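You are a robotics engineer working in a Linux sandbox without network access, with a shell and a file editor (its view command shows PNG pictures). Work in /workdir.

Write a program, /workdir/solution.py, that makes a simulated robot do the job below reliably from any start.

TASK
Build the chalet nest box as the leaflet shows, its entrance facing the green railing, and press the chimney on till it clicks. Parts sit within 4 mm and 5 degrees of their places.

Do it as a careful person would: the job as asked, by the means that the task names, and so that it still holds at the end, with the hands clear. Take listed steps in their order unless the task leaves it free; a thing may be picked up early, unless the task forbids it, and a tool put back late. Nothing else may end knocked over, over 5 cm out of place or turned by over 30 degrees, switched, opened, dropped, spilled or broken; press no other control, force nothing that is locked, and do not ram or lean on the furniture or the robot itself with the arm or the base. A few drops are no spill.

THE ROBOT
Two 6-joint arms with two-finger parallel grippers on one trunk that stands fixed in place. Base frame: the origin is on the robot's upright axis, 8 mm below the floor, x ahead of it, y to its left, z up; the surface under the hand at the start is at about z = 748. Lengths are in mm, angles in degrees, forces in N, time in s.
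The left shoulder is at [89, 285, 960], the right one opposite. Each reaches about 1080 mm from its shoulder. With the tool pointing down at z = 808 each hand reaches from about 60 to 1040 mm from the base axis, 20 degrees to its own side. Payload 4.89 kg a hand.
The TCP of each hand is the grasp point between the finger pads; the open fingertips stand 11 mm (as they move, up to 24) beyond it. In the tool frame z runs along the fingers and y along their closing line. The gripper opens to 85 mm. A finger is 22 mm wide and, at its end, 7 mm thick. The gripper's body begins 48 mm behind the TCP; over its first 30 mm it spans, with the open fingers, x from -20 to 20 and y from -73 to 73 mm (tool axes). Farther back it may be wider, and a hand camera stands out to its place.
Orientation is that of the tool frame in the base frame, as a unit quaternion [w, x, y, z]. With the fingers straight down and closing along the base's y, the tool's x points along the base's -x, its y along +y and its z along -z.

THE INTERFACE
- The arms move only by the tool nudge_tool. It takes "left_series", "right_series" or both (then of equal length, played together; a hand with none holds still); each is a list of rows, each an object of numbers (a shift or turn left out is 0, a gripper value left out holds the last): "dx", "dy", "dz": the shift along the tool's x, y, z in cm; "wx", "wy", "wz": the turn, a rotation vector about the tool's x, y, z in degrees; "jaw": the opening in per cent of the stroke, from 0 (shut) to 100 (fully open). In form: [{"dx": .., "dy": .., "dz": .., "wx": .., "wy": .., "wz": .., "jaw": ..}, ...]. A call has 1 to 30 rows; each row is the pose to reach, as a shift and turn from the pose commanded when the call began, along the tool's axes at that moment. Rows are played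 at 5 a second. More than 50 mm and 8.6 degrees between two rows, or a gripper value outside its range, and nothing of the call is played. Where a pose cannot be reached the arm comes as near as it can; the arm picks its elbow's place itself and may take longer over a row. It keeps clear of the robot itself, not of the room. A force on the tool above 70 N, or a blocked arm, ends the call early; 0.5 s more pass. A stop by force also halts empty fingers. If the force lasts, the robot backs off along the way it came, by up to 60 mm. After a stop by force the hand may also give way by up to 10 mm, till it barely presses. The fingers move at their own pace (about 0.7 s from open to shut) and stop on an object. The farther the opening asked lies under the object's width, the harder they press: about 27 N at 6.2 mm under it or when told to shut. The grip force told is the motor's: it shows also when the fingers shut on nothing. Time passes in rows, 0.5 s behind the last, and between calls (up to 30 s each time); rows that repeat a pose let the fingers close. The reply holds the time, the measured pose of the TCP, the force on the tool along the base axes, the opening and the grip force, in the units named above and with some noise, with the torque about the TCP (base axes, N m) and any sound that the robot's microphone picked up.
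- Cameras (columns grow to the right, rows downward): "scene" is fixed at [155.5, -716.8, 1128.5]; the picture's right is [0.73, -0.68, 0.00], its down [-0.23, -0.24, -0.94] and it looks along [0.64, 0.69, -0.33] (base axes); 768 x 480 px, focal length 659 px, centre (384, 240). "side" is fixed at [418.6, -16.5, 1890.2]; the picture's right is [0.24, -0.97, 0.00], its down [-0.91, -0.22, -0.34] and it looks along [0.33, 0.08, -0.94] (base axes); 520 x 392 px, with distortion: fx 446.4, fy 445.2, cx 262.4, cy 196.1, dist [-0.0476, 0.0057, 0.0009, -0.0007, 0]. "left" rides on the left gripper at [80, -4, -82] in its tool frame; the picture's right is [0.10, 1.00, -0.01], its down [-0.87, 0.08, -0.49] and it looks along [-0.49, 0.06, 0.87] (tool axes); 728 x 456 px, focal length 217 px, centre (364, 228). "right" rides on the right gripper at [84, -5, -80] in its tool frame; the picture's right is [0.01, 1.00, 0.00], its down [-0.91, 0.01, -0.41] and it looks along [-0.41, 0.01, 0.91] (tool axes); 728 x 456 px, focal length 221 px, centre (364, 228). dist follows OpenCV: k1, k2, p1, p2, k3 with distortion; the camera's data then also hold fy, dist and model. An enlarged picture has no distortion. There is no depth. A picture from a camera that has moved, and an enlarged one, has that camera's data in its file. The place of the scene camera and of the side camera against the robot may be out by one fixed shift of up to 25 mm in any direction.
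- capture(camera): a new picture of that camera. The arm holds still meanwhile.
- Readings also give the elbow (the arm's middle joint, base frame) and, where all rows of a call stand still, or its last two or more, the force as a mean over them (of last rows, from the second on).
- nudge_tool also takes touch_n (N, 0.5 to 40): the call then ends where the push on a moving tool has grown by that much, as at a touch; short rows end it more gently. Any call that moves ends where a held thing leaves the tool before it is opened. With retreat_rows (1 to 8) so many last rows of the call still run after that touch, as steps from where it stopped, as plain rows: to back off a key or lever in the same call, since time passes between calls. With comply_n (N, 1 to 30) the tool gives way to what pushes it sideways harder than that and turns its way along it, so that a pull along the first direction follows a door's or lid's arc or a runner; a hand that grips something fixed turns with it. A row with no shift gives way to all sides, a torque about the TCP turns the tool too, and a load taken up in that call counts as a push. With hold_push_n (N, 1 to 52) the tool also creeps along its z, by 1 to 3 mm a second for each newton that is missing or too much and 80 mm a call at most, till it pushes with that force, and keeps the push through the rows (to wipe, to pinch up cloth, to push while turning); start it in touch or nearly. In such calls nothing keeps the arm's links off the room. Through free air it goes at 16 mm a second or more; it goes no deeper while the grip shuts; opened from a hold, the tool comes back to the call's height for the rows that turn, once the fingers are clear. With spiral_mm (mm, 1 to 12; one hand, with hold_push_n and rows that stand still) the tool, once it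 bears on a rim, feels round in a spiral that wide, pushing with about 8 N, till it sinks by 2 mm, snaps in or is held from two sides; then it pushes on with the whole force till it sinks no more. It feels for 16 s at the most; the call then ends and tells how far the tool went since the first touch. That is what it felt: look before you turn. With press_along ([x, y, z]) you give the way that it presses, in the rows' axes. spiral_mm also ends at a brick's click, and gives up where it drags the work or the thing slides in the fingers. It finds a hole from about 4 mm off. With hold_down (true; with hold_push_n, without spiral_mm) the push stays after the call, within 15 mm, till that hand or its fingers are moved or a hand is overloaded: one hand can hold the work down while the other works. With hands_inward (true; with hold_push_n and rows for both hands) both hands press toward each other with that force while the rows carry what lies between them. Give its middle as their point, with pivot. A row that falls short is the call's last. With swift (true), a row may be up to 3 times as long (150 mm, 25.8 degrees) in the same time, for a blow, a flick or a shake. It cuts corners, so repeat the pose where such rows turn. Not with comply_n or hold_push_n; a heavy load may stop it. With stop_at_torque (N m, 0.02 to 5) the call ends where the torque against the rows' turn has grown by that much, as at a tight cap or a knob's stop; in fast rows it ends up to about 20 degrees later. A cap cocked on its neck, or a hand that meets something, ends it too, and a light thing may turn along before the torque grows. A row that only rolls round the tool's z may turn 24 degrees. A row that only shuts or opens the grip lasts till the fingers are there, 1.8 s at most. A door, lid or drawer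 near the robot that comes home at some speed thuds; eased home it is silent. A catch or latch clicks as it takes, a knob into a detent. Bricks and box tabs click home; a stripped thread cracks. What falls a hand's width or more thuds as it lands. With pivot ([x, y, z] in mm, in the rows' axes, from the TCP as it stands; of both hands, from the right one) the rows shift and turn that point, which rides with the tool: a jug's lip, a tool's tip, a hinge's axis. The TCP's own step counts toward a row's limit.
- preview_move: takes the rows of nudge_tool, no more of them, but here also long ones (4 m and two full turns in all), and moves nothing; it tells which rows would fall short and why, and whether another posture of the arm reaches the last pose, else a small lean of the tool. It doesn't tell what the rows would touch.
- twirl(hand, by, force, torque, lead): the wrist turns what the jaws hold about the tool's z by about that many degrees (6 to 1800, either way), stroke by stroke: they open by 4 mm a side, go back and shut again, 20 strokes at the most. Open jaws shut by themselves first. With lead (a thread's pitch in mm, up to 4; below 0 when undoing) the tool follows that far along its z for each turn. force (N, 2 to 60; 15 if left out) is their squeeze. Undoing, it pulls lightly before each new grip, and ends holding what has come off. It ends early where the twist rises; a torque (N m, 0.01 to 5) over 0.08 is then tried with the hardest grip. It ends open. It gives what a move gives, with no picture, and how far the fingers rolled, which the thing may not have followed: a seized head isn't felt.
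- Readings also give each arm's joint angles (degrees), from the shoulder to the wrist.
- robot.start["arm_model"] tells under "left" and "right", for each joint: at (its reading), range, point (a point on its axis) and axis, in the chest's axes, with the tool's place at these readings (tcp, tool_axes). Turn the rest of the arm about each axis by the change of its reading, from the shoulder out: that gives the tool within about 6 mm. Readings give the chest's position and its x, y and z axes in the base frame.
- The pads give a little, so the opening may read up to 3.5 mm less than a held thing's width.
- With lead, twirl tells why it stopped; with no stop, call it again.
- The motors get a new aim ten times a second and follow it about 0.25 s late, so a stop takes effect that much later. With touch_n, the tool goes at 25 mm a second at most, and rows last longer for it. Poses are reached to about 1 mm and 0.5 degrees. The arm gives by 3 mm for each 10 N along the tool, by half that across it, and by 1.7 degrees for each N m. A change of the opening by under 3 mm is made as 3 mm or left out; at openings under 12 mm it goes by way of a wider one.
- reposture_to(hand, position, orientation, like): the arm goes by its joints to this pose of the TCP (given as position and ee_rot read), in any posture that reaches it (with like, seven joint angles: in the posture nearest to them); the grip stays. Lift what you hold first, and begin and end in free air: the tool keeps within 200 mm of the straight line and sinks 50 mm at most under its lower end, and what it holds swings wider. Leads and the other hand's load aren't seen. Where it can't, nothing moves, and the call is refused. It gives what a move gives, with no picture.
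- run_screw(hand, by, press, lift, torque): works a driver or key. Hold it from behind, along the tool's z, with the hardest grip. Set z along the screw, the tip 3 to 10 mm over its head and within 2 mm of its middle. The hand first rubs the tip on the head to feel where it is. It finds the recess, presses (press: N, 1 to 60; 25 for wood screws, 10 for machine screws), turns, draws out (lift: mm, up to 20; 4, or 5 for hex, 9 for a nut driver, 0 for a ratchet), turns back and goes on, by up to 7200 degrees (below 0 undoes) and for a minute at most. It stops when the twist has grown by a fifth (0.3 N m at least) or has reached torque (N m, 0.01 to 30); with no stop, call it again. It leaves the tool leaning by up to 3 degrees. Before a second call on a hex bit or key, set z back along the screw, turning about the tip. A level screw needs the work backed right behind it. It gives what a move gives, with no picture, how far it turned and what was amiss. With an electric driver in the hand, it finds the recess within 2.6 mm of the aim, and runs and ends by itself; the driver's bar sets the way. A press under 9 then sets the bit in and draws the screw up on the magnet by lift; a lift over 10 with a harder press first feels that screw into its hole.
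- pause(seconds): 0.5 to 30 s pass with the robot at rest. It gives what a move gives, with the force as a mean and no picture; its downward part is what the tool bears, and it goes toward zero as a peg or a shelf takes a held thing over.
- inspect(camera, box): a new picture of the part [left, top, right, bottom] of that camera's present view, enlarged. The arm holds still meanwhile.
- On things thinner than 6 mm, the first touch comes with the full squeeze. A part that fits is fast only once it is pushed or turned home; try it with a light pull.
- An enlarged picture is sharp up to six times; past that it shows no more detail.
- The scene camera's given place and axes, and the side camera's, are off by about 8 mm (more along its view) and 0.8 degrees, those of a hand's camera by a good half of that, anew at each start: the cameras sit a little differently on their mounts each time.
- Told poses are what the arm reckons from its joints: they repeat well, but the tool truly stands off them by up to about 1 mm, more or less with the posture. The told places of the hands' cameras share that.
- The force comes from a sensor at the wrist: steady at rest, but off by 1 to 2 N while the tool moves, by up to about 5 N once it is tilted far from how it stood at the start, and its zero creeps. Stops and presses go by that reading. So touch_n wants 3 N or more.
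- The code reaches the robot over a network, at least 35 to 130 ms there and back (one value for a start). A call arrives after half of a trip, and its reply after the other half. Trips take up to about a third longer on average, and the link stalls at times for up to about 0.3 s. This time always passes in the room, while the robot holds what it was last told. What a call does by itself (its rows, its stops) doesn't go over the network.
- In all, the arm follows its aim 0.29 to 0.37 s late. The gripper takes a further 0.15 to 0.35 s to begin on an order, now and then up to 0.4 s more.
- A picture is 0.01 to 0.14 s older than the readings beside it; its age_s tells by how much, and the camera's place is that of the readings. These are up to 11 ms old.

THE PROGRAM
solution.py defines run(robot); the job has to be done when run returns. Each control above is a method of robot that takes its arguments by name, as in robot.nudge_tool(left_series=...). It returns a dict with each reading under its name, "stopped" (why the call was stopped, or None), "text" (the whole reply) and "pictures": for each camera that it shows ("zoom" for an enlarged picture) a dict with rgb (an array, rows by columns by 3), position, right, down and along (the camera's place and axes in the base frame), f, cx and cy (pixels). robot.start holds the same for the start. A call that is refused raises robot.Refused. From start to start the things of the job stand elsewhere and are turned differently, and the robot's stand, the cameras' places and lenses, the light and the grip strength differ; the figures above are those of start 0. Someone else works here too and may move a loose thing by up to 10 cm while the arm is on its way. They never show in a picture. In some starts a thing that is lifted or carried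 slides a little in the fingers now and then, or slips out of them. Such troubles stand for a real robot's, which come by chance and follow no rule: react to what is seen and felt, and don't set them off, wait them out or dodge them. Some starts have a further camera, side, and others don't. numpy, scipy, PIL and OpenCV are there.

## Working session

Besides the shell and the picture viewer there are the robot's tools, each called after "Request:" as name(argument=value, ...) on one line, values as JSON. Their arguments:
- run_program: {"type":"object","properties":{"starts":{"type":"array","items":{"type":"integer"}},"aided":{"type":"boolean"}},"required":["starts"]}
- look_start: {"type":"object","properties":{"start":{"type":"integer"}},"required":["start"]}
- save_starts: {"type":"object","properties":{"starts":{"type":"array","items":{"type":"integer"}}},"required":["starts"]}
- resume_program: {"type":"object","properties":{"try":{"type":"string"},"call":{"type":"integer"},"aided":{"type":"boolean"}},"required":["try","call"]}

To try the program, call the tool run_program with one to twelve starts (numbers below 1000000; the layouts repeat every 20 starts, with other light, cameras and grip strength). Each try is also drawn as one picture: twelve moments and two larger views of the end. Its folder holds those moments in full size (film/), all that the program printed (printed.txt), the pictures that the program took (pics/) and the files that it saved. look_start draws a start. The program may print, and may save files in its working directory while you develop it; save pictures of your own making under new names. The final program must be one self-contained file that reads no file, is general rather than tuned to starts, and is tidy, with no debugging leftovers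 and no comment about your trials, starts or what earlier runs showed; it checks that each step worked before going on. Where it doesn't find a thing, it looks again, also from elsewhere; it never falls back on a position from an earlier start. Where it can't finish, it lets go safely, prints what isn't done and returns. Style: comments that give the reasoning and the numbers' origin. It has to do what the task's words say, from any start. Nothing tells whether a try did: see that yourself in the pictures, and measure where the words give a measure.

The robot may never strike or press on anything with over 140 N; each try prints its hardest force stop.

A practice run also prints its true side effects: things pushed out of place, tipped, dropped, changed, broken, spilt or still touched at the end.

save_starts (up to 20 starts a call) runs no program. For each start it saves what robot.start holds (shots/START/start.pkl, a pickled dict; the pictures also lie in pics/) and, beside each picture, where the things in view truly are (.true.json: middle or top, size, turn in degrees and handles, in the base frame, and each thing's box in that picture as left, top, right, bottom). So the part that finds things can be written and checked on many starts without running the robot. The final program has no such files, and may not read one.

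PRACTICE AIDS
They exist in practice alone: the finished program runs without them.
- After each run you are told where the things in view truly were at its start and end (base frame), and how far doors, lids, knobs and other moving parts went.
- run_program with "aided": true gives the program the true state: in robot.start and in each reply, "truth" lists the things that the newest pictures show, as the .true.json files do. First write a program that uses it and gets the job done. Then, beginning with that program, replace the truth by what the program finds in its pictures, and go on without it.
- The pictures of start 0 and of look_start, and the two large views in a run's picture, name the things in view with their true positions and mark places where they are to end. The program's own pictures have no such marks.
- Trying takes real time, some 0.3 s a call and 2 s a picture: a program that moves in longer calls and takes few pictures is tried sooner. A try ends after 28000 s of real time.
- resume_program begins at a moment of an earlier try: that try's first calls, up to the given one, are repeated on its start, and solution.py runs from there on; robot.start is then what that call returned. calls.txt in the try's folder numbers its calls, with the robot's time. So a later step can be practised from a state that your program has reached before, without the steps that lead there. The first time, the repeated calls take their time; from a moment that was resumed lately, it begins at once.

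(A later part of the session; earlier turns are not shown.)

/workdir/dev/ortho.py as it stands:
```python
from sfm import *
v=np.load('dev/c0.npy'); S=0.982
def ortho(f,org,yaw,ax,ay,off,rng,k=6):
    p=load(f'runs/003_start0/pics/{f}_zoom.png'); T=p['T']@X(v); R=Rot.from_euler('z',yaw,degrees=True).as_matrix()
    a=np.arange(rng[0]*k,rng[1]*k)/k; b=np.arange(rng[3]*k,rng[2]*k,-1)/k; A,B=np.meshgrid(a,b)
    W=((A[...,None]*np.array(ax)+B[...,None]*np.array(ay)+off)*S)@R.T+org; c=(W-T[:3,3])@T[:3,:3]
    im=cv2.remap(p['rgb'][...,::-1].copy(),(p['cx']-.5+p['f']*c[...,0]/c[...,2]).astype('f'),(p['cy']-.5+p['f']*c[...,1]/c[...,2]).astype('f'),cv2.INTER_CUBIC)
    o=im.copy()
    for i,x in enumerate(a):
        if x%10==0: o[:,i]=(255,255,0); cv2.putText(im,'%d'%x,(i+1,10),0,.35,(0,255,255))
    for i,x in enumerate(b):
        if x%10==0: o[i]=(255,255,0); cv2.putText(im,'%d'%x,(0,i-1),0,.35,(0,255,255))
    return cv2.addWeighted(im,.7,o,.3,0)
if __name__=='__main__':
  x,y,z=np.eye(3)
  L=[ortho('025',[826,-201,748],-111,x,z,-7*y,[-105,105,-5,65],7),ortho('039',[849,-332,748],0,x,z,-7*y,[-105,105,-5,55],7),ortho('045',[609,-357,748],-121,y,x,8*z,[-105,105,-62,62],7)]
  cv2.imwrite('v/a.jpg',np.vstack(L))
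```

Request:
run_program(starts=[0,1,2,3,4,5,6,7,28,29,30,31], aided=true)

```text
start 0: the program ran to its end; ended at 63 s after 45 calls; force stops 0; side effects: none; picture: runs/005_start0/film.png
truly, at the start (base frame, mm): nest box floor middle [713.0, 55.0, 773.0], turned -113.0 degrees; long log middle [769.0, 200.0, 767.0], turned -10.0 degrees; long log middle [898.0, 6.0, 767.0], turned -108.0 degrees; short log middle [749.0, -88.0, 767.0], turned -21.0 degrees; short log middle [600.0, -129.0, 767.0], turned -115.0 degrees; long log middle [958.0, 197.0, 767.0], turned -91.0 degrees; long log middle [815.0, 452.0, 767.0], turned 162.0 degrees; short log middle [730.0, -174.0, 767.0], turned -39.0 degrees; short log middle [877.0, -219.0, 767.0], turned -99.0 degrees; long log middle [866.0, 347.0, 767.0], turned -5.0 degrees; long log middle [1037.0, 402.0, 767.0], turned 165.0 degrees; entrance gable middle [826.0, -201.0, 777.0], turned -111.0 degrees; plain gable middle [852.0, 299.0, 777.0], turned -8.0 degrees; ridge beam middle [849.0, -332.0, 770.0], turned 0.0 degrees; roof board middle [768.0, 576.0, 759.0], turned 78.0 degrees; roof board middle [609.0, -357.0, 759.0], turned -121.0 degrees
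truly, at the end (base frame, mm): nest box floor middle [713.0, 55.0, 773.0], turned -113.0 degrees; long log middle [769.0, 200.0, 767.0], turned -10.0 degrees; long log middle [898.0, 6.0, 767.0], turned -108.0 degrees; short log middle [749.0, -88.0, 767.0], turned -21.0 degrees; short log middle [600.0, -129.0, 767.0], turned -115.0 degrees; long log middle [958.0, 197.0, 767.0], turned -91.0 degrees; long log middle [815.0, 452.0, 767.0], turned 162.0 degrees; short log middle [730.0, -174.0, 767.0], turned -39.0 degrees; short log middle [877.0, -219.0, 767.0], turned -99.0 degrees; long log middle [866.0, 347.0, 767.0], turned -5.0 degrees; long log middle [1037.0, 402.0, 767.0], turned 165.0 degrees; entrance gable middle [826.0, -201.0, 777.0], turned -111.0 degrees; plain gable middle [852.0, 299.0, 777.0], turned -8.0 degrees; ridge beam middle [849.0, -332.0, 770.0], turned 0.0 degrees; roof board middle [768.0, 576.0, 759.0], turned 78.0 degrees; roof board middle [609.0, -357.0, 759.0], turned -121.0 degrees

start 1: the program ran to its end; ended at 57 s after 45 calls; force stops 0; side effects: none; picture: runs/005_start1/film.png
truly, at the start (base frame, mm): nest box floor middle [614.0, 29.0, 759.0], turned -87.0 degrees; long log middle [513.0, -148.0, 753.0], turned 175.0 degrees; long log middle [537.0, 208.0, 753.0], turned 165.0 degrees; short log middle [606.0, -110.0, 753.0], turned -8.0 degrees; short log middle [760.0, 79.0, 753.0], turned -85.0 degrees; long log middle [777.0, -168.0, 753.0], turned 90.0 degrees; long log middle [567.0, -262.0, 753.0], turned 0.0 degrees; short log middle [563.0, -206.0, 753.0], turned 1.0 degrees; short log middle [563.0, 274.0, 753.0], turned -2.0 degrees; long log middle [765.0, 378.0,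 753.0], turned 24.0 degrees; long log middle [516.0, 402.0, 753.0], turned -3.0 degrees; entrance gable middle [705.0, -157.0, 763.0], turned -99.0 degrees; plain gable middle [501.0, 340.0, 763.0], turned -176.0 degrees; ridge beam middle [803.0, 320.0, 756.0], turned 6.0 degrees; roof board middle [611.0, 550.0, 744.0], turned 122.0 degrees; roof board middle [486.0, -413.0, 744.0], turned 10.0 degrees
truly, at the end (base frame, mm): nest box floor middle [614.0, 29.0, 759.0], turned -87.0 degrees; long log middle [513.0, -148.0, 753.0], turned 175.0 degrees; long log middle [537.0, 208.0, 753.0], turned 165.0 degrees; short log middle [606.0, -110.0, 753.0], turned -8.0 degrees; short log middle [760.0, 79.0, 753.0], turned -85.0 degrees; long log middle [777.0, -168.0, 753.0], turned 90.0 degrees; long log middle [567.0, -262.0, 753.0], turned 0.0 degrees; short log middle [563.0, -206.0, 753.0], turned 1.0 degrees; short log middle [563.0, 274.0, 753.0], turned -2.0 degrees; long log middle [765.0, 378.0, 753.0], turned 24.0 degrees; long log middle [516.0, 402.0, 753.0], turned -3.0 degrees; entrance gable middle [705.0, -157.0, 763.0], turned -99.0 degrees; plain gable middle [501.0, 340.0, 763.0], turned -176.0 degrees; ridge beam middle [803.0, 320.0, 756.0], turned 6.0 degrees; roof board middle [611.0, 550.0, 744.0], turned 122.0 degrees; roof board middle [486.0, -413.0, 744.0], turned 10.0 degrees

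start 2: the program ran to its end; ended at 58 s after 45 calls; force stops 0; side effects: none; picture: runs/005_start2/film.png
truly, at the start (base frame, mm): nest box floor middle [735.0, 60.0, 766.0], turned -94.0 degrees; long log middle [601.0, 86.0, 759.0], turned -100.0 degrees; long log middle [942.0, 237.0, 759.0], turned 81.0 degrees; short log middle [678.0, 265.0, 759.0], turned -25.0 degrees; short log middle [689.0, -134.0, 759.0], turned -23.0 degrees; long log middle [821.0, 300.0, 759.0], turned -28.0 degrees; long log middle [656.0, -260.0, 759.0], turned 167.0 degrees; short log middle [799.0, -185.0, 759.0], turned -106.0 degrees; short log middle [1069.0, 270.0, 759.0], turned -157.0 degrees; long log middle [790.0, 381.0, 759.0], turned 167.0 degrees; long log middle [831.0, -247.0, 759.0], turned 81.0 degrees; entrance gable middle [680.0, -175.0, 770.0], turned -23.0 degrees; plain gable middle [653.0, -68.0, 770.0], turned 4.0 degrees; ridge beam middle [817.0, 467.0, 762.0], turned -27.0 degrees; roof board middle [1016.0, 502.0, 750.0], turned -128.0 degrees; roof board middle [620.0, -380.0, 750.0], turned 93.0 degrees
truly, at the end (base frame, mm): nest box floor middle [735.0, 60.0, 766.0], turned -94.0 degrees; long log middle [601.0, 86.0, 759.0], turned -100.0 degrees; long log middle [942.0, 237.0, 759.0], turned 81.0 degrees; short log middle [678.0, 265.0, 759.0], turned -25.0 degrees; short log middle [689.0, -134.0, 759.0], turned -23.0 degrees; long log middle [821.0, 300.0, 759.0], turned -28.0 degrees; long log middle [656.0, -260.0, 759.0], turned 167.0 degrees; short log middle [799.0, -185.0, 759.0], turned -106.0 degrees; short log middle [1069.0, 270.0, 759.0], turned -157.0 degrees; long log middle [790.0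, 381.0, 759.0], turned 167.0 degrees; long log middle [831.0, -247.0, 759.0], turned 81.0 degrees; entrance gable middle [680.0, -175.0, 770.0], turned -23.0 degrees; plain gable middle [653.0, -68.0, 770.0], turned 4.0 degrees; ridge beam middle [817.0, 467.0, 762.0], turned -27.0 degrees; roof board middle [1016.0, 502.0, 750.0], turned -128.0 degrees; roof board middle [620.0, -380.0, 750.0], turned 93.0 degrees

start 3: the program ran to its end; ended at 61 s after 45 calls; force stops 0; side effects: none; picture: runs/005_start3/film.png
truly, at the start (base frame, mm): nest box floor middle [745.0, 118.0, 772.0], turned -74.0 degrees; long log middle [849.0, -56.0, 766.0], turned -75.0 degrees; long log middle [900.0, -43.0, 766.0], turned -63.0 degrees; short log middle [590.0, 479.0, 766.0], turned -163.0 degrees; short log middle [562.0, 239.0, 766.0], turned -166.0 degrees; long log middle [683.0, 362.0, 766.0], turned 23.0 degrees; long log middle [695.0, -162.0, 766.0], turned 35.0 degrees; short log middle [799.0, 590.0, 766.0], turned -97.0 degrees; short log middle [929.0, -255.0, 766.0], turned 129.0 degrees; long log middle [714.0, -83.0, 766.0], turned 28.0 degrees; long log middle [627.0, 303.0, 766.0], turned 15.0 degrees; entrance gable middle [697.0, -28.0, 776.0], turned -174.0 degrees; plain gable middle [597.0, 434.0, 776.0], turned 25.0 degrees; ridge beam middle [800.0, 349.0, 768.0], turned -101.0 degrees; roof board middle [507.0, 596.0, 758.0], turned 122.0 degrees; roof board middle [684.0, -278.0, 758.0], turned -57.0 degrees
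truly, at the end (base frame, mm): nest box floor middle [745.0, 118.0, 772.0], turned -74.0 degrees; long log middle [849.0, -56.0, 766.0], turned -75.0 degrees; long log middle [900.0, -43.0, 766.0], turned -63.0 degrees; short log middle [590.0, 479.0, 766.0], turned -163.0 degrees; short log middle [562.0, 239.0, 766.0], turned -166.0 degrees; long log middle [683.0, 362.0, 766.0], turned 23.0 degrees; long log middle [695.0, -162.0, 766.0], turned 35.0 degrees; short log middle [799.0, 590.0, 766.0], turned -97.0 degrees; short log middle [929.0, -255.0, 766.0], turned 129.0 degrees; long log middle [714.0, -83.0, 766.0], turned 28.0 degrees; long log middle [627.0, 303.0, 766.0], turned 15.0 degrees; entrance gable middle [697.0, -28.0, 776.0], turned -174.0 degrees; plain gable middle [597.0, 434.0, 776.0], turned 25.0 degrees; ridge beam middle [800.0, 349.0, 768.0], turned -101.0 degrees; roof board middle [507.0, 596.0, 758.0], turned 122.0 degrees; roof board middle [684.0, -278.0, 758.0], turned -57.0 degrees

start 4: the program ran to its end; ended at 63 s after 45 calls; force stops 0; side effects: none; picture: runs/005_start4/film.png
truly, at the start (base frame, mm): nest box floor middle [594.0, 20.0, 763.0], turned 170.0 degrees; long log middle [721.0, -211.0, 756.0], turned -83.0 degrees; long log middle [845.0, 201.0, 756.0], turned 85.0 degrees; short log middle [768.0, -84.0, 756.0], turned -25.0 degrees; short log middle [623.0, 177.0, 756.0], turned -16.0 degrees; long log middle [637.0, 251.0, 756.0], turned -13.0 degrees; long log middle [697.0, 291.0, 756.0], turned -16.0 degrees; short log middle [596.0, -159.0, 756.0], turned -2.0 degrees; short log middle [800.0, -436.0, 756.0], turned -27.0 degrees; long log middle [663.0, 374.0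, 756.0], turned -18.0 degrees; long log middle [809.0, 431.0, 756.0], turned -1.0 degrees; entrance gable middle [773.0, -194.0, 767.0], turned -94.0 degrees; plain gable middle [479.0, -268.0, 767.0], turned -27.0 degrees; ridge beam middle [809.0, 261.0, 759.0], turned -101.0 degrees; roof board middle [558.0, 488.0, 747.0], turned -83.0 degrees; roof board middle [582.0, -430.0, 747.0], turned -54.0 degrees
truly, at the end (base frame, mm): nest box floor middle [594.0, 20.0, 763.0], turned 170.0 degrees; long log middle [721.0, -211.0, 756.0], turned -83.0 degrees; long log middle [845.0, 201.0, 756.0], turned 85.0 degrees; short log middle [768.0, -84.0, 756.0], turned -25.0 degrees; short log middle [623.0, 177.0, 756.0], turned -16.0 degrees; long log middle [637.0, 251.0, 756.0], turned -13.0 degrees; long log middle [697.0, 291.0, 756.0], turned -16.0 degrees; short log middle [596.0, -159.0, 756.0], turned -2.0 degrees; short log middle [800.0, -436.0, 756.0], turned -27.0 degrees; long log middle [663.0, 374.0, 756.0], turned -18.0 degrees; long log middle [809.0, 431.0, 756.0], turned -1.0 degrees; entrance gable middle [773.0, -194.0, 767.0], turned -94.0 degrees; plain gable middle [479.0, -268.0, 767.0], turned -27.0 degrees; ridge beam middle [809.0, 261.0, 759.0], turned -101.0 degrees; roof board middle [558.0, 488.0, 747.0], turned -83.0 degrees; roof board middle [582.0, -430.0, 747.0], turned -54.0 degrees

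start 5: the program ran to its end; ended at 59 s after 45 calls; force stops 0; side effects: none; picture: runs/005_start5/film.png
truly, at the start (base frame, mm): nest box floor middle [768.0, 69.0, 764.0], turned -103.0 degrees; long log middle [630.0, -62.0, 758.0], turned -1.0 degrees; long log middle [751.0, 258.0, 758.0], turned 168.0 degrees; short log middle [665.0, 235.0, 758.0], turned -16.0 degrees; short log middle [819.0, 452.0, 758.0], turned -21.0 degrees; long log middle [933.0, 282.0, 758.0], turned -104.0 degrees; long log middle [616.0, -155.0, 758.0], turned 155.0 degrees; short log middle [709.0, 372.0, 758.0], turned 166.0 degrees; short log middle [987.0, 305.0, 758.0], turned -108.0 degrees; long log middle [723.0, 421.0, 758.0], turned -15.0 degrees; long log middle [669.0, -107.0, 758.0], turned -8.0 degrees; entrance gable middle [837.0, -204.0, 768.0], turned 68.0 degrees; plain gable middle [786.0, -144.0, 768.0], turned 62.0 degrees; ridge beam middle [526.0, -203.0, 760.0], turned -39.0 degrees; roof board middle [800.0, 574.0, 748.0], turned 93.0 degrees; roof board middle [671.0, -409.0, 748.0], turned -12.0 degrees
truly, at the end (base frame, mm): nest box floor middle [768.0, 69.0, 764.0], turned -103.0 degrees; long log middle [630.0, -62.0, 758.0], turned -1.0 degrees; long log middle [751.0, 258.0, 758.0], turned 168.0 degrees; short log middle [665.0, 235.0, 758.0], turned -16.0 degrees; short log middle [819.0, 452.0, 758.0], turned -21.0 degrees; long log middle [933.0, 282.0, 758.0], turned -104.0 degrees; long log middle [616.0, -155.0, 758.0], turned 155.0 degrees; short log middle [709.0, 372.0, 758.0], turned 166.0 degrees; short log middle [987.0, 305.0, 758.0], turned -108.0 degrees; long log middle [723.0, 421.0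, 758.0], turned -15.0 degrees; long log middle [669.0, -107.0, 758.0], turned -8.0 degrees; entrance gable middle [837.0, -204.0, 768.0], turned 68.0 degrees; plain gable middle [786.0, -144.0, 768.0], turned 62.0 degrees; ridge beam middle [526.0, -203.0, 760.0], turned -39.0 degrees; roof board middle [800.0, 574.0, 748.0], turned 93.0 degrees; roof board middle [671.0, -409.0, 748.0], turned -12.0 degrees

start 6: the program ran to its end; ended at 58 s after 45 calls; force stops 0; side effects: none; picture: runs/005_start6/film.png
truly, at the start (base frame, mm): nest box floor middle [502.0, -48.0, 775.0], turned -89.0 degrees; long log middle [769.0, 11.0, 768.0], turned 179.0 degrees; long log middle [747.0, 113.0, 768.0], turned -4.0 degrees; short log middle [592.0, 266.0, 768.0], turned -16.0 degrees; short log middle [614.0, 208.0, 768.0], turned -8.0 degrees; long log middle [842.0, -544.0, 768.0], turned 157.0 degrees; long log middle [729.0, -331.0, 768.0], turned -103.0 degrees; short log middle [482.0, -194.0, 768.0], turned -9.0 degrees; short log middle [666.0, 154.0, 768.0], turned 4.0 degrees; long log middle [587.0, -309.0, 768.0], turned 177.0 degrees; long log middle [684.0, 277.0, 768.0], turned -13.0 degrees; entrance gable middle [744.0, -111.0, 779.0], turned -116.0 degrees; plain gable middle [786.0, -325.0, 779.0], turned -95.0 degrees; ridge beam middle [901.0, 239.0, 771.0], turned 101.0 degrees; roof board middle [646.0, 437.0, 759.0], turned -44.0 degrees; roof board middle [572.0, -500.0, 759.0], turned 1.0 degrees
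truly, at the end (base frame, mm): nest box floor middle [502.0, -48.0, 775.0], turned -89.0 degrees; long log middle [769.0, 11.0, 768.0], turned 179.0 degrees; long log middle [747.0, 113.0, 768.0], turned -4.0 degrees; short log middle [592.0, 266.0, 768.0], turned -16.0 degrees; short log middle [614.0, 208.0, 768.0], turned -8.0 degrees; long log middle [842.0, -544.0, 768.0], turned 157.0 degrees; long log middle [729.0, -331.0, 768.0], turned -103.0 degrees; short log middle [482.0, -194.0, 768.0], turned -9.0 degrees; short log middle [666.0, 154.0, 768.0], turned 4.0 degrees; long log middle [587.0, -309.0, 768.0], turned 177.0 degrees; long log middle [684.0, 277.0, 768.0], turned -13.0 degrees; entrance gable middle [744.0, -111.0, 779.0], turned -116.0 degrees; plain gable middle [786.0, -325.0, 779.0], turned -95.0 degrees; ridge beam middle [901.0, 239.0, 771.0], turned 101.0 degrees; roof board middle [646.0, 437.0, 759.0], turned -44.0 degrees; roof board middle [572.0, -500.0, 759.0], turned 1.0 degrees

start 7: the program ran to its end; ended at 59 s after 45 calls; force stops 0; side effects: none; picture: runs/005_start7/film.png
truly, at the start (base frame, mm): nest box floor middle [674.0, 128.0, 765.0], turned -98.0 degrees; long log middle [556.0, 464.0, 759.0], turned -4.0 degrees; long log middle [626.0, 309.0, 759.0], turned 175.0 degrees; short log middle [657.0, 373.0, 759.0], turned 0.0 degrees; short log middle [659.0, 259.0, 759.0], turned -9.0 degrees; long log middle [886.0, 488.0, 759.0], turned -99.0 degrees; long log middle [743.0, 507.0, 759.0], turned 23.0 degrees; short log middle [816.0, -155.0, 759.0], turned 87.0 degrees; short log middle [732.0, -147.0, 759.0], turned -84.0 degrees; long log middle [816.0, 156.0, 759.0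], turned -99.0 degrees; long log middle [574.0, -119.0, 759.0], turned 153.0 degrees; entrance gable middle [767.0, -124.0, 769.0], turned 96.0 degrees; plain gable middle [535.0, -41.0, 769.0], turned 158.0 degrees; ridge beam middle [817.0, 367.0, 761.0], turned -80.0 degrees; roof board middle [607.0, 627.0, 750.0], turned 97.0 degrees; roof board middle [673.0, -383.0, 750.0], turned 23.0 degrees
truly, at the end (base frame, mm): nest box floor middle [674.0, 128.0, 765.0], turned -98.0 degrees; long log middle [556.0, 464.0, 759.0], turned -4.0 degrees; long log middle [626.0, 309.0, 759.0], turned 175.0 degrees; short log middle [657.0, 373.0, 759.0], turned 0.0 degrees; short log middle [659.0, 259.0, 759.0], turned -9.0 degrees; long log middle [886.0, 488.0, 759.0], turned -99.0 degrees; long log middle [743.0, 507.0, 759.0], turned 23.0 degrees; short log middle [816.0, -155.0, 759.0], turned 87.0 degrees; short log middle [732.0, -147.0, 759.0], turned -84.0 degrees; long log middle [816.0, 156.0, 759.0], turned -99.0 degrees; long log middle [574.0, -119.0, 759.0], turned 153.0 degrees; entrance gable middle [767.0, -124.0, 769.0], turned 96.0 degrees; plain gable middle [535.0, -41.0, 769.0], turned 158.0 degrees; ridge beam middle [817.0, 367.0, 761.0], turned -80.0 degrees; roof board middle [607.0, 627.0, 750.0], turned 97.0 degrees; roof board middle [673.0, -383.0, 750.0], turned 23.0 degrees

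start 28: the program ran to its end; ended at 61 s after 45 calls; force stops 0; side effects: none; picture: runs/005_start28/film.png
truly, at the start (base frame, mm): nest box floor middle [817.0, 159.0, 774.0], turned -156.0 degrees; long log middle [556.0, 339.0, 768.0], turned 9.0 degrees; long log middle [678.0, 248.0, 768.0], turned 21.0 degrees; short log middle [773.0, -29.0, 768.0], turned 1.0 degrees; short log middle [903.0, -61.0, 768.0], turned 101.0 degrees; long log middle [749.0, -71.0, 768.0], turned 9.0 degrees; long log middle [721.0, 345.0, 768.0], turned -146.0 degrees; short log middle [956.0, -98.0, 768.0], turned 99.0 degrees; short log middle [863.0, 549.0, 768.0], turned -163.0 degrees; long log middle [610.0, 65.0, 768.0], turned 120.0 degrees; long log middle [1065.0, -266.0, 768.0], turned 70.0 degrees; entrance gable middle [818.0, 410.0, 777.0], turned -67.0 degrees; plain gable middle [575.0, 437.0, 777.0], turned -152.0 degrees; ridge beam middle [732.0, -141.0, 770.0], turned -165.0 degrees; roof board middle [585.0, 605.0, 759.0], turned 102.0 degrees; roof board middle [842.0, -222.0, 759.0], turned 95.0 degrees
truly, at the end (base frame, mm): nest box floor middle [817.0, 159.0, 774.0], turned -156.0 degrees; long log middle [556.0, 339.0, 768.0], turned 9.0 degrees; long log middle [678.0, 248.0, 768.0], turned 21.0 degrees; short log middle [773.0, -29.0, 768.0], turned 1.0 degrees; short log middle [903.0, -61.0, 768.0], turned 101.0 degrees; long log middle [749.0, -71.0, 768.0], turned 9.0 degrees; long log middle [721.0, 345.0, 768.0], turned -146.0 degrees; short log middle [956.0, -98.0, 768.0], turned 99.0 degrees; short log middle [863.0, 549.0, 768.0], turned -163.0 degrees; long log middle [610.0, 65.0, 768.0],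 turned 120.0 degrees; long log middle [1065.0, -266.0, 768.0], turned 70.0 degrees; entrance gable middle [818.0, 410.0, 777.0], turned -67.0 degrees; plain gable middle [575.0, 437.0, 777.0], turned -152.0 degrees; ridge beam middle [732.0, -141.0, 770.0], turned -165.0 degrees; roof board middle [585.0, 605.0, 759.0], turned 102.0 degrees; roof board middle [842.0, -222.0, 759.0], turned 95.0 degrees

start 29: the program ran to its end; ended at 62 s after 45 calls; force stops 0; side effects: none; picture: runs/005_start29/film.png
truly, at the start (base frame, mm): nest box floor middle [804.0, 100.0, 769.0], turned -65.0 degrees; long log middle [621.0, 205.0, 763.0], turned -131.0 degrees; long log middle [784.0, 347.0, 763.0], turned 89.0 degrees; short log middle [605.0, -3.0, 763.0], turned -10.0 degrees; short log middle [552.0, 288.0, 763.0], turned 26.0 degrees; long log middle [666.0, -80.0, 763.0], turned 2.0 degrees; long log middle [729.0, 405.0, 763.0], turned 95.0 degrees; short log middle [687.0, -161.0, 763.0], turned 5.0 degrees; short log middle [583.0, 454.0, 763.0], turned -172.0 degrees; long log middle [593.0, 356.0, 763.0], turned 19.0 degrees; long log middle [978.0, -127.0, 763.0], turned -61.0 degrees; entrance gable middle [806.0, -151.0, 773.0], turned -61.0 degrees; plain gable middle [678.0, -218.0, 773.0], turned -162.0 degrees; ridge beam middle [846.0, 354.0, 766.0], turned 87.0 degrees; roof board middle [759.0, 615.0, 755.0], turned -125.0 degrees; roof board middle [710.0, -376.0, 755.0], turned -45.0 degrees
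truly, at the end (base frame, mm): nest box floor middle [804.0, 100.0, 769.0], turned -65.0 degrees; long log middle [621.0, 205.0, 763.0], turned -131.0 degrees; long log middle [784.0, 347.0, 763.0], turned 89.0 degrees; short log middle [605.0, -3.0, 763.0], turned -10.0 degrees; short log middle [552.0, 288.0, 763.0], turned 26.0 degrees; long log middle [666.0, -80.0, 763.0], turned 2.0 degrees; long log middle [729.0, 405.0, 763.0], turned 95.0 degrees; short log middle [687.0, -161.0, 763.0], turned 5.0 degrees; short log middle [583.0, 454.0, 763.0], turned -172.0 degrees; long log middle [593.0, 356.0, 763.0], turned 19.0 degrees; long log middle [978.0, -127.0, 763.0], turned -61.0 degrees; entrance gable middle [806.0, -151.0, 773.0], turned -61.0 degrees; plain gable middle [678.0, -218.0, 773.0], turned -162.0 degrees; ridge beam middle [846.0, 354.0, 766.0], turned 87.0 degrees; roof board middle [759.0, 615.0, 755.0], turned -125.0 degrees; roof board middle [710.0, -376.0, 755.0], turned -45.0 degrees

start 30: the program ran to its end; ended at 65 s after 45 calls; force stops 0; side effects: none; picture: runs/005_start30/film.png
truly, at the start (base frame, mm): nest box floor middle [747.0, 70.0, 766.0], turned -1.0 degrees; long log middle [775.0, 404.0, 760.0], turned -16.0 degrees; long log middle [869.0, -255.0, 760.0], turned -97.0 degrees; short log middle [693.0, -82.0, 760.0], turned -5.0 degrees; short log middle [580.0, -132.0, 760.0], turned 179.0 degrees; long log middle [783.0, 296.0, 760.0], turned 8.0 degrees; long log middle [776.0, 259.0, 760.0], turned 4.0 degrees; short log middle [623.0, -297.0, 760.0], turned 145.0 degrees; short log middle [758.0, 367.0, 760.0], turned 162.0 degrees; long log middle [750.0, 510.0, 760.0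], turned -1.0 degrees; long log middle [750.0, 467.0, 760.0], turned 0.0 degrees; entrance gable middle [807.0, -203.0, 770.0], turned -79.0 degrees; plain gable middle [661.0, -208.0, 770.0], turned 8.0 degrees; ridge beam middle [995.0, 331.0, 763.0], turned 110.0 degrees; roof board middle [722.0, 624.0, 752.0], turned 68.0 degrees; roof board middle [780.0, -452.0, 752.0], turned -145.0 degrees
truly, at the end (base frame, mm): nest box floor middle [747.0, 70.0, 766.0], turned -1.0 degrees; long log middle [775.0, 404.0, 760.0], turned -16.0 degrees; long log middle [869.0, -255.0, 760.0], turned -97.0 degrees; short log middle [693.0, -82.0, 760.0], turned -5.0 degrees; short log middle [580.0, -132.0, 760.0], turned 179.0 degrees; long log middle [783.0, 296.0, 760.0], turned 8.0 degrees; long log middle [776.0, 259.0, 760.0], turned 4.0 degrees; short log middle [623.0, -297.0, 760.0], turned 145.0 degrees; short log middle [758.0, 367.0, 760.0], turned 162.0 degrees; long log middle [750.0, 510.0, 760.0], turned -1.0 degrees; long log middle [750.0, 467.0, 760.0], turned 0.0 degrees; entrance gable middle [807.0, -203.0, 770.0], turned -79.0 degrees; plain gable middle [661.0, -208.0, 770.0], turned 8.0 degrees; ridge beam middle [995.0, 331.0, 763.0], turned 110.0 degrees; roof board middle [722.0, 624.0, 752.0], turned 68.0 degrees; roof board middle [780.0, -452.0, 752.0], turned -145.0 degrees

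start 31: the program ran to its end; ended at 58 s after 45 calls; force stops 0; side effects: none; picture: runs/005_start31/film.png
truly, at the start (base frame, mm): nest box floor middle [734.0, 41.0, 771.0], turned 7.0 degrees; long log middle [544.0, 11.0, 765.0], turned 56.0 degrees; long log middle [660.0, 230.0, 765.0], turned 5.0 degrees; short log middle [642.0, 433.0, 765.0], turned 178.0 degrees; short log middle [787.0, 282.0, 765.0], turned 88.0 degrees; long log middle [633.0, 269.0, 765.0], turned 7.0 degrees; long log middle [792.0, -200.0, 765.0], turned -72.0 degrees; short log middle [889.0, -195.0, 765.0], turned -79.0 degrees; short log middle [617.0, -257.0, 765.0], turned -9.0 degrees; long log middle [653.0, 377.0, 765.0], turned -4.0 degrees; long log middle [1033.0, -180.0, 765.0], turned 16.0 degrees; entrance gable middle [839.0, -163.0, 775.0], turned -72.0 degrees; plain gable middle [620.0, 172.0, 775.0], turned 19.0 degrees; ridge beam middle [575.0, 315.0, 767.0], turned 6.0 degrees; roof board middle [616.0, 537.0, 755.0], turned -98.0 degrees; roof board middle [666.0, -399.0, 755.0], turned 105.0 degrees
truly, at the end (base frame, mm): nest box floor middle [734.0, 41.0, 771.0], turned 7.0 degrees; long log middle [544.0, 11.0, 765.0], turned 56.0 degrees; long log middle [660.0, 230.0, 765.0], turned 5.0 degrees; short log middle [642.0, 433.0, 765.0], turned 178.0 degrees; short log middle [787.0, 282.0, 765.0], turned 88.0 degrees; long log middle [633.0, 269.0, 765.0], turned 7.0 degrees; long log middle [792.0, -200.0, 765.0], turned -72.0 degrees; short log middle [889.0, -195.0, 765.0], turned -79.0 degrees; short log middle [617.0, -257.0, 765.0], turned -9.0 degrees; long log middle [653.0, 377.0, 765.0], turned -4.0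 degrees; long log middle [1033.0, -180.0, 765.0], turned 16.0 degrees; entrance gable middle [839.0, -163.0, 775.0], turned -72.0 degrees; plain gable middle [620.0, 172.0, 775.0], turned 19.0 degrees; ridge beam middle [575.0, 315.0, 767.0], turned 6.0 degrees; roof board middle [616.0, 537.0, 755.0], turned -98.0 degrees; roof board middle [666.0, -399.0, 755.0], turned 105.0 degrees
```

```bash
cd /workdir; ls runs runs/*start28
```

```text
runs:
002_start0
003_start0
004_start19
005_start0
005_start1
005_start2
005_start28
005_start29
005_start3
005_start30
005_start31
005_start4
005_start5
005_start6
005_start7

runs/005_start28:
calls.txt
film
film.png
pics
printed.txt
solution.py
truth.json
```

```bash
cd /workdir; cat > dev/o2.py <<'E'
from ortho import *
import ortho as O
x,y,z=np.eye(3)
A=ortho('004',[713,55,748],-113,x,y,22*z,[-105,105,-125,125],3)
B=ortho('004',[713,55,748],-113,x,y,42*z,[-105,105,-125,125],3)
C=ortho('014',[713,55,748],-113,x,y,52*z,[-105,105,-125,125],3)
D=ortho('014',[713,55,748],-113,y,z,95*x,[-126,126,-5,45],5)
O.v=np.zeros(6); O.S=1
E=ortho('063',[600,-129,900],-115,y,z,0*x,[-105,105,-50,200],3)
D=np.vstack([D,ortho('007',[713,55,748],-113,x,z,-113*y,[-126,126,10,60],5),np.zeros_like(D)])
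cv2.imwrite('v/a.jpg',np.vstack([np.hstack([A,B,C]),np.hstack([D,E])]))
E
python3 dev/o2.py
```

```text
(no output)
```

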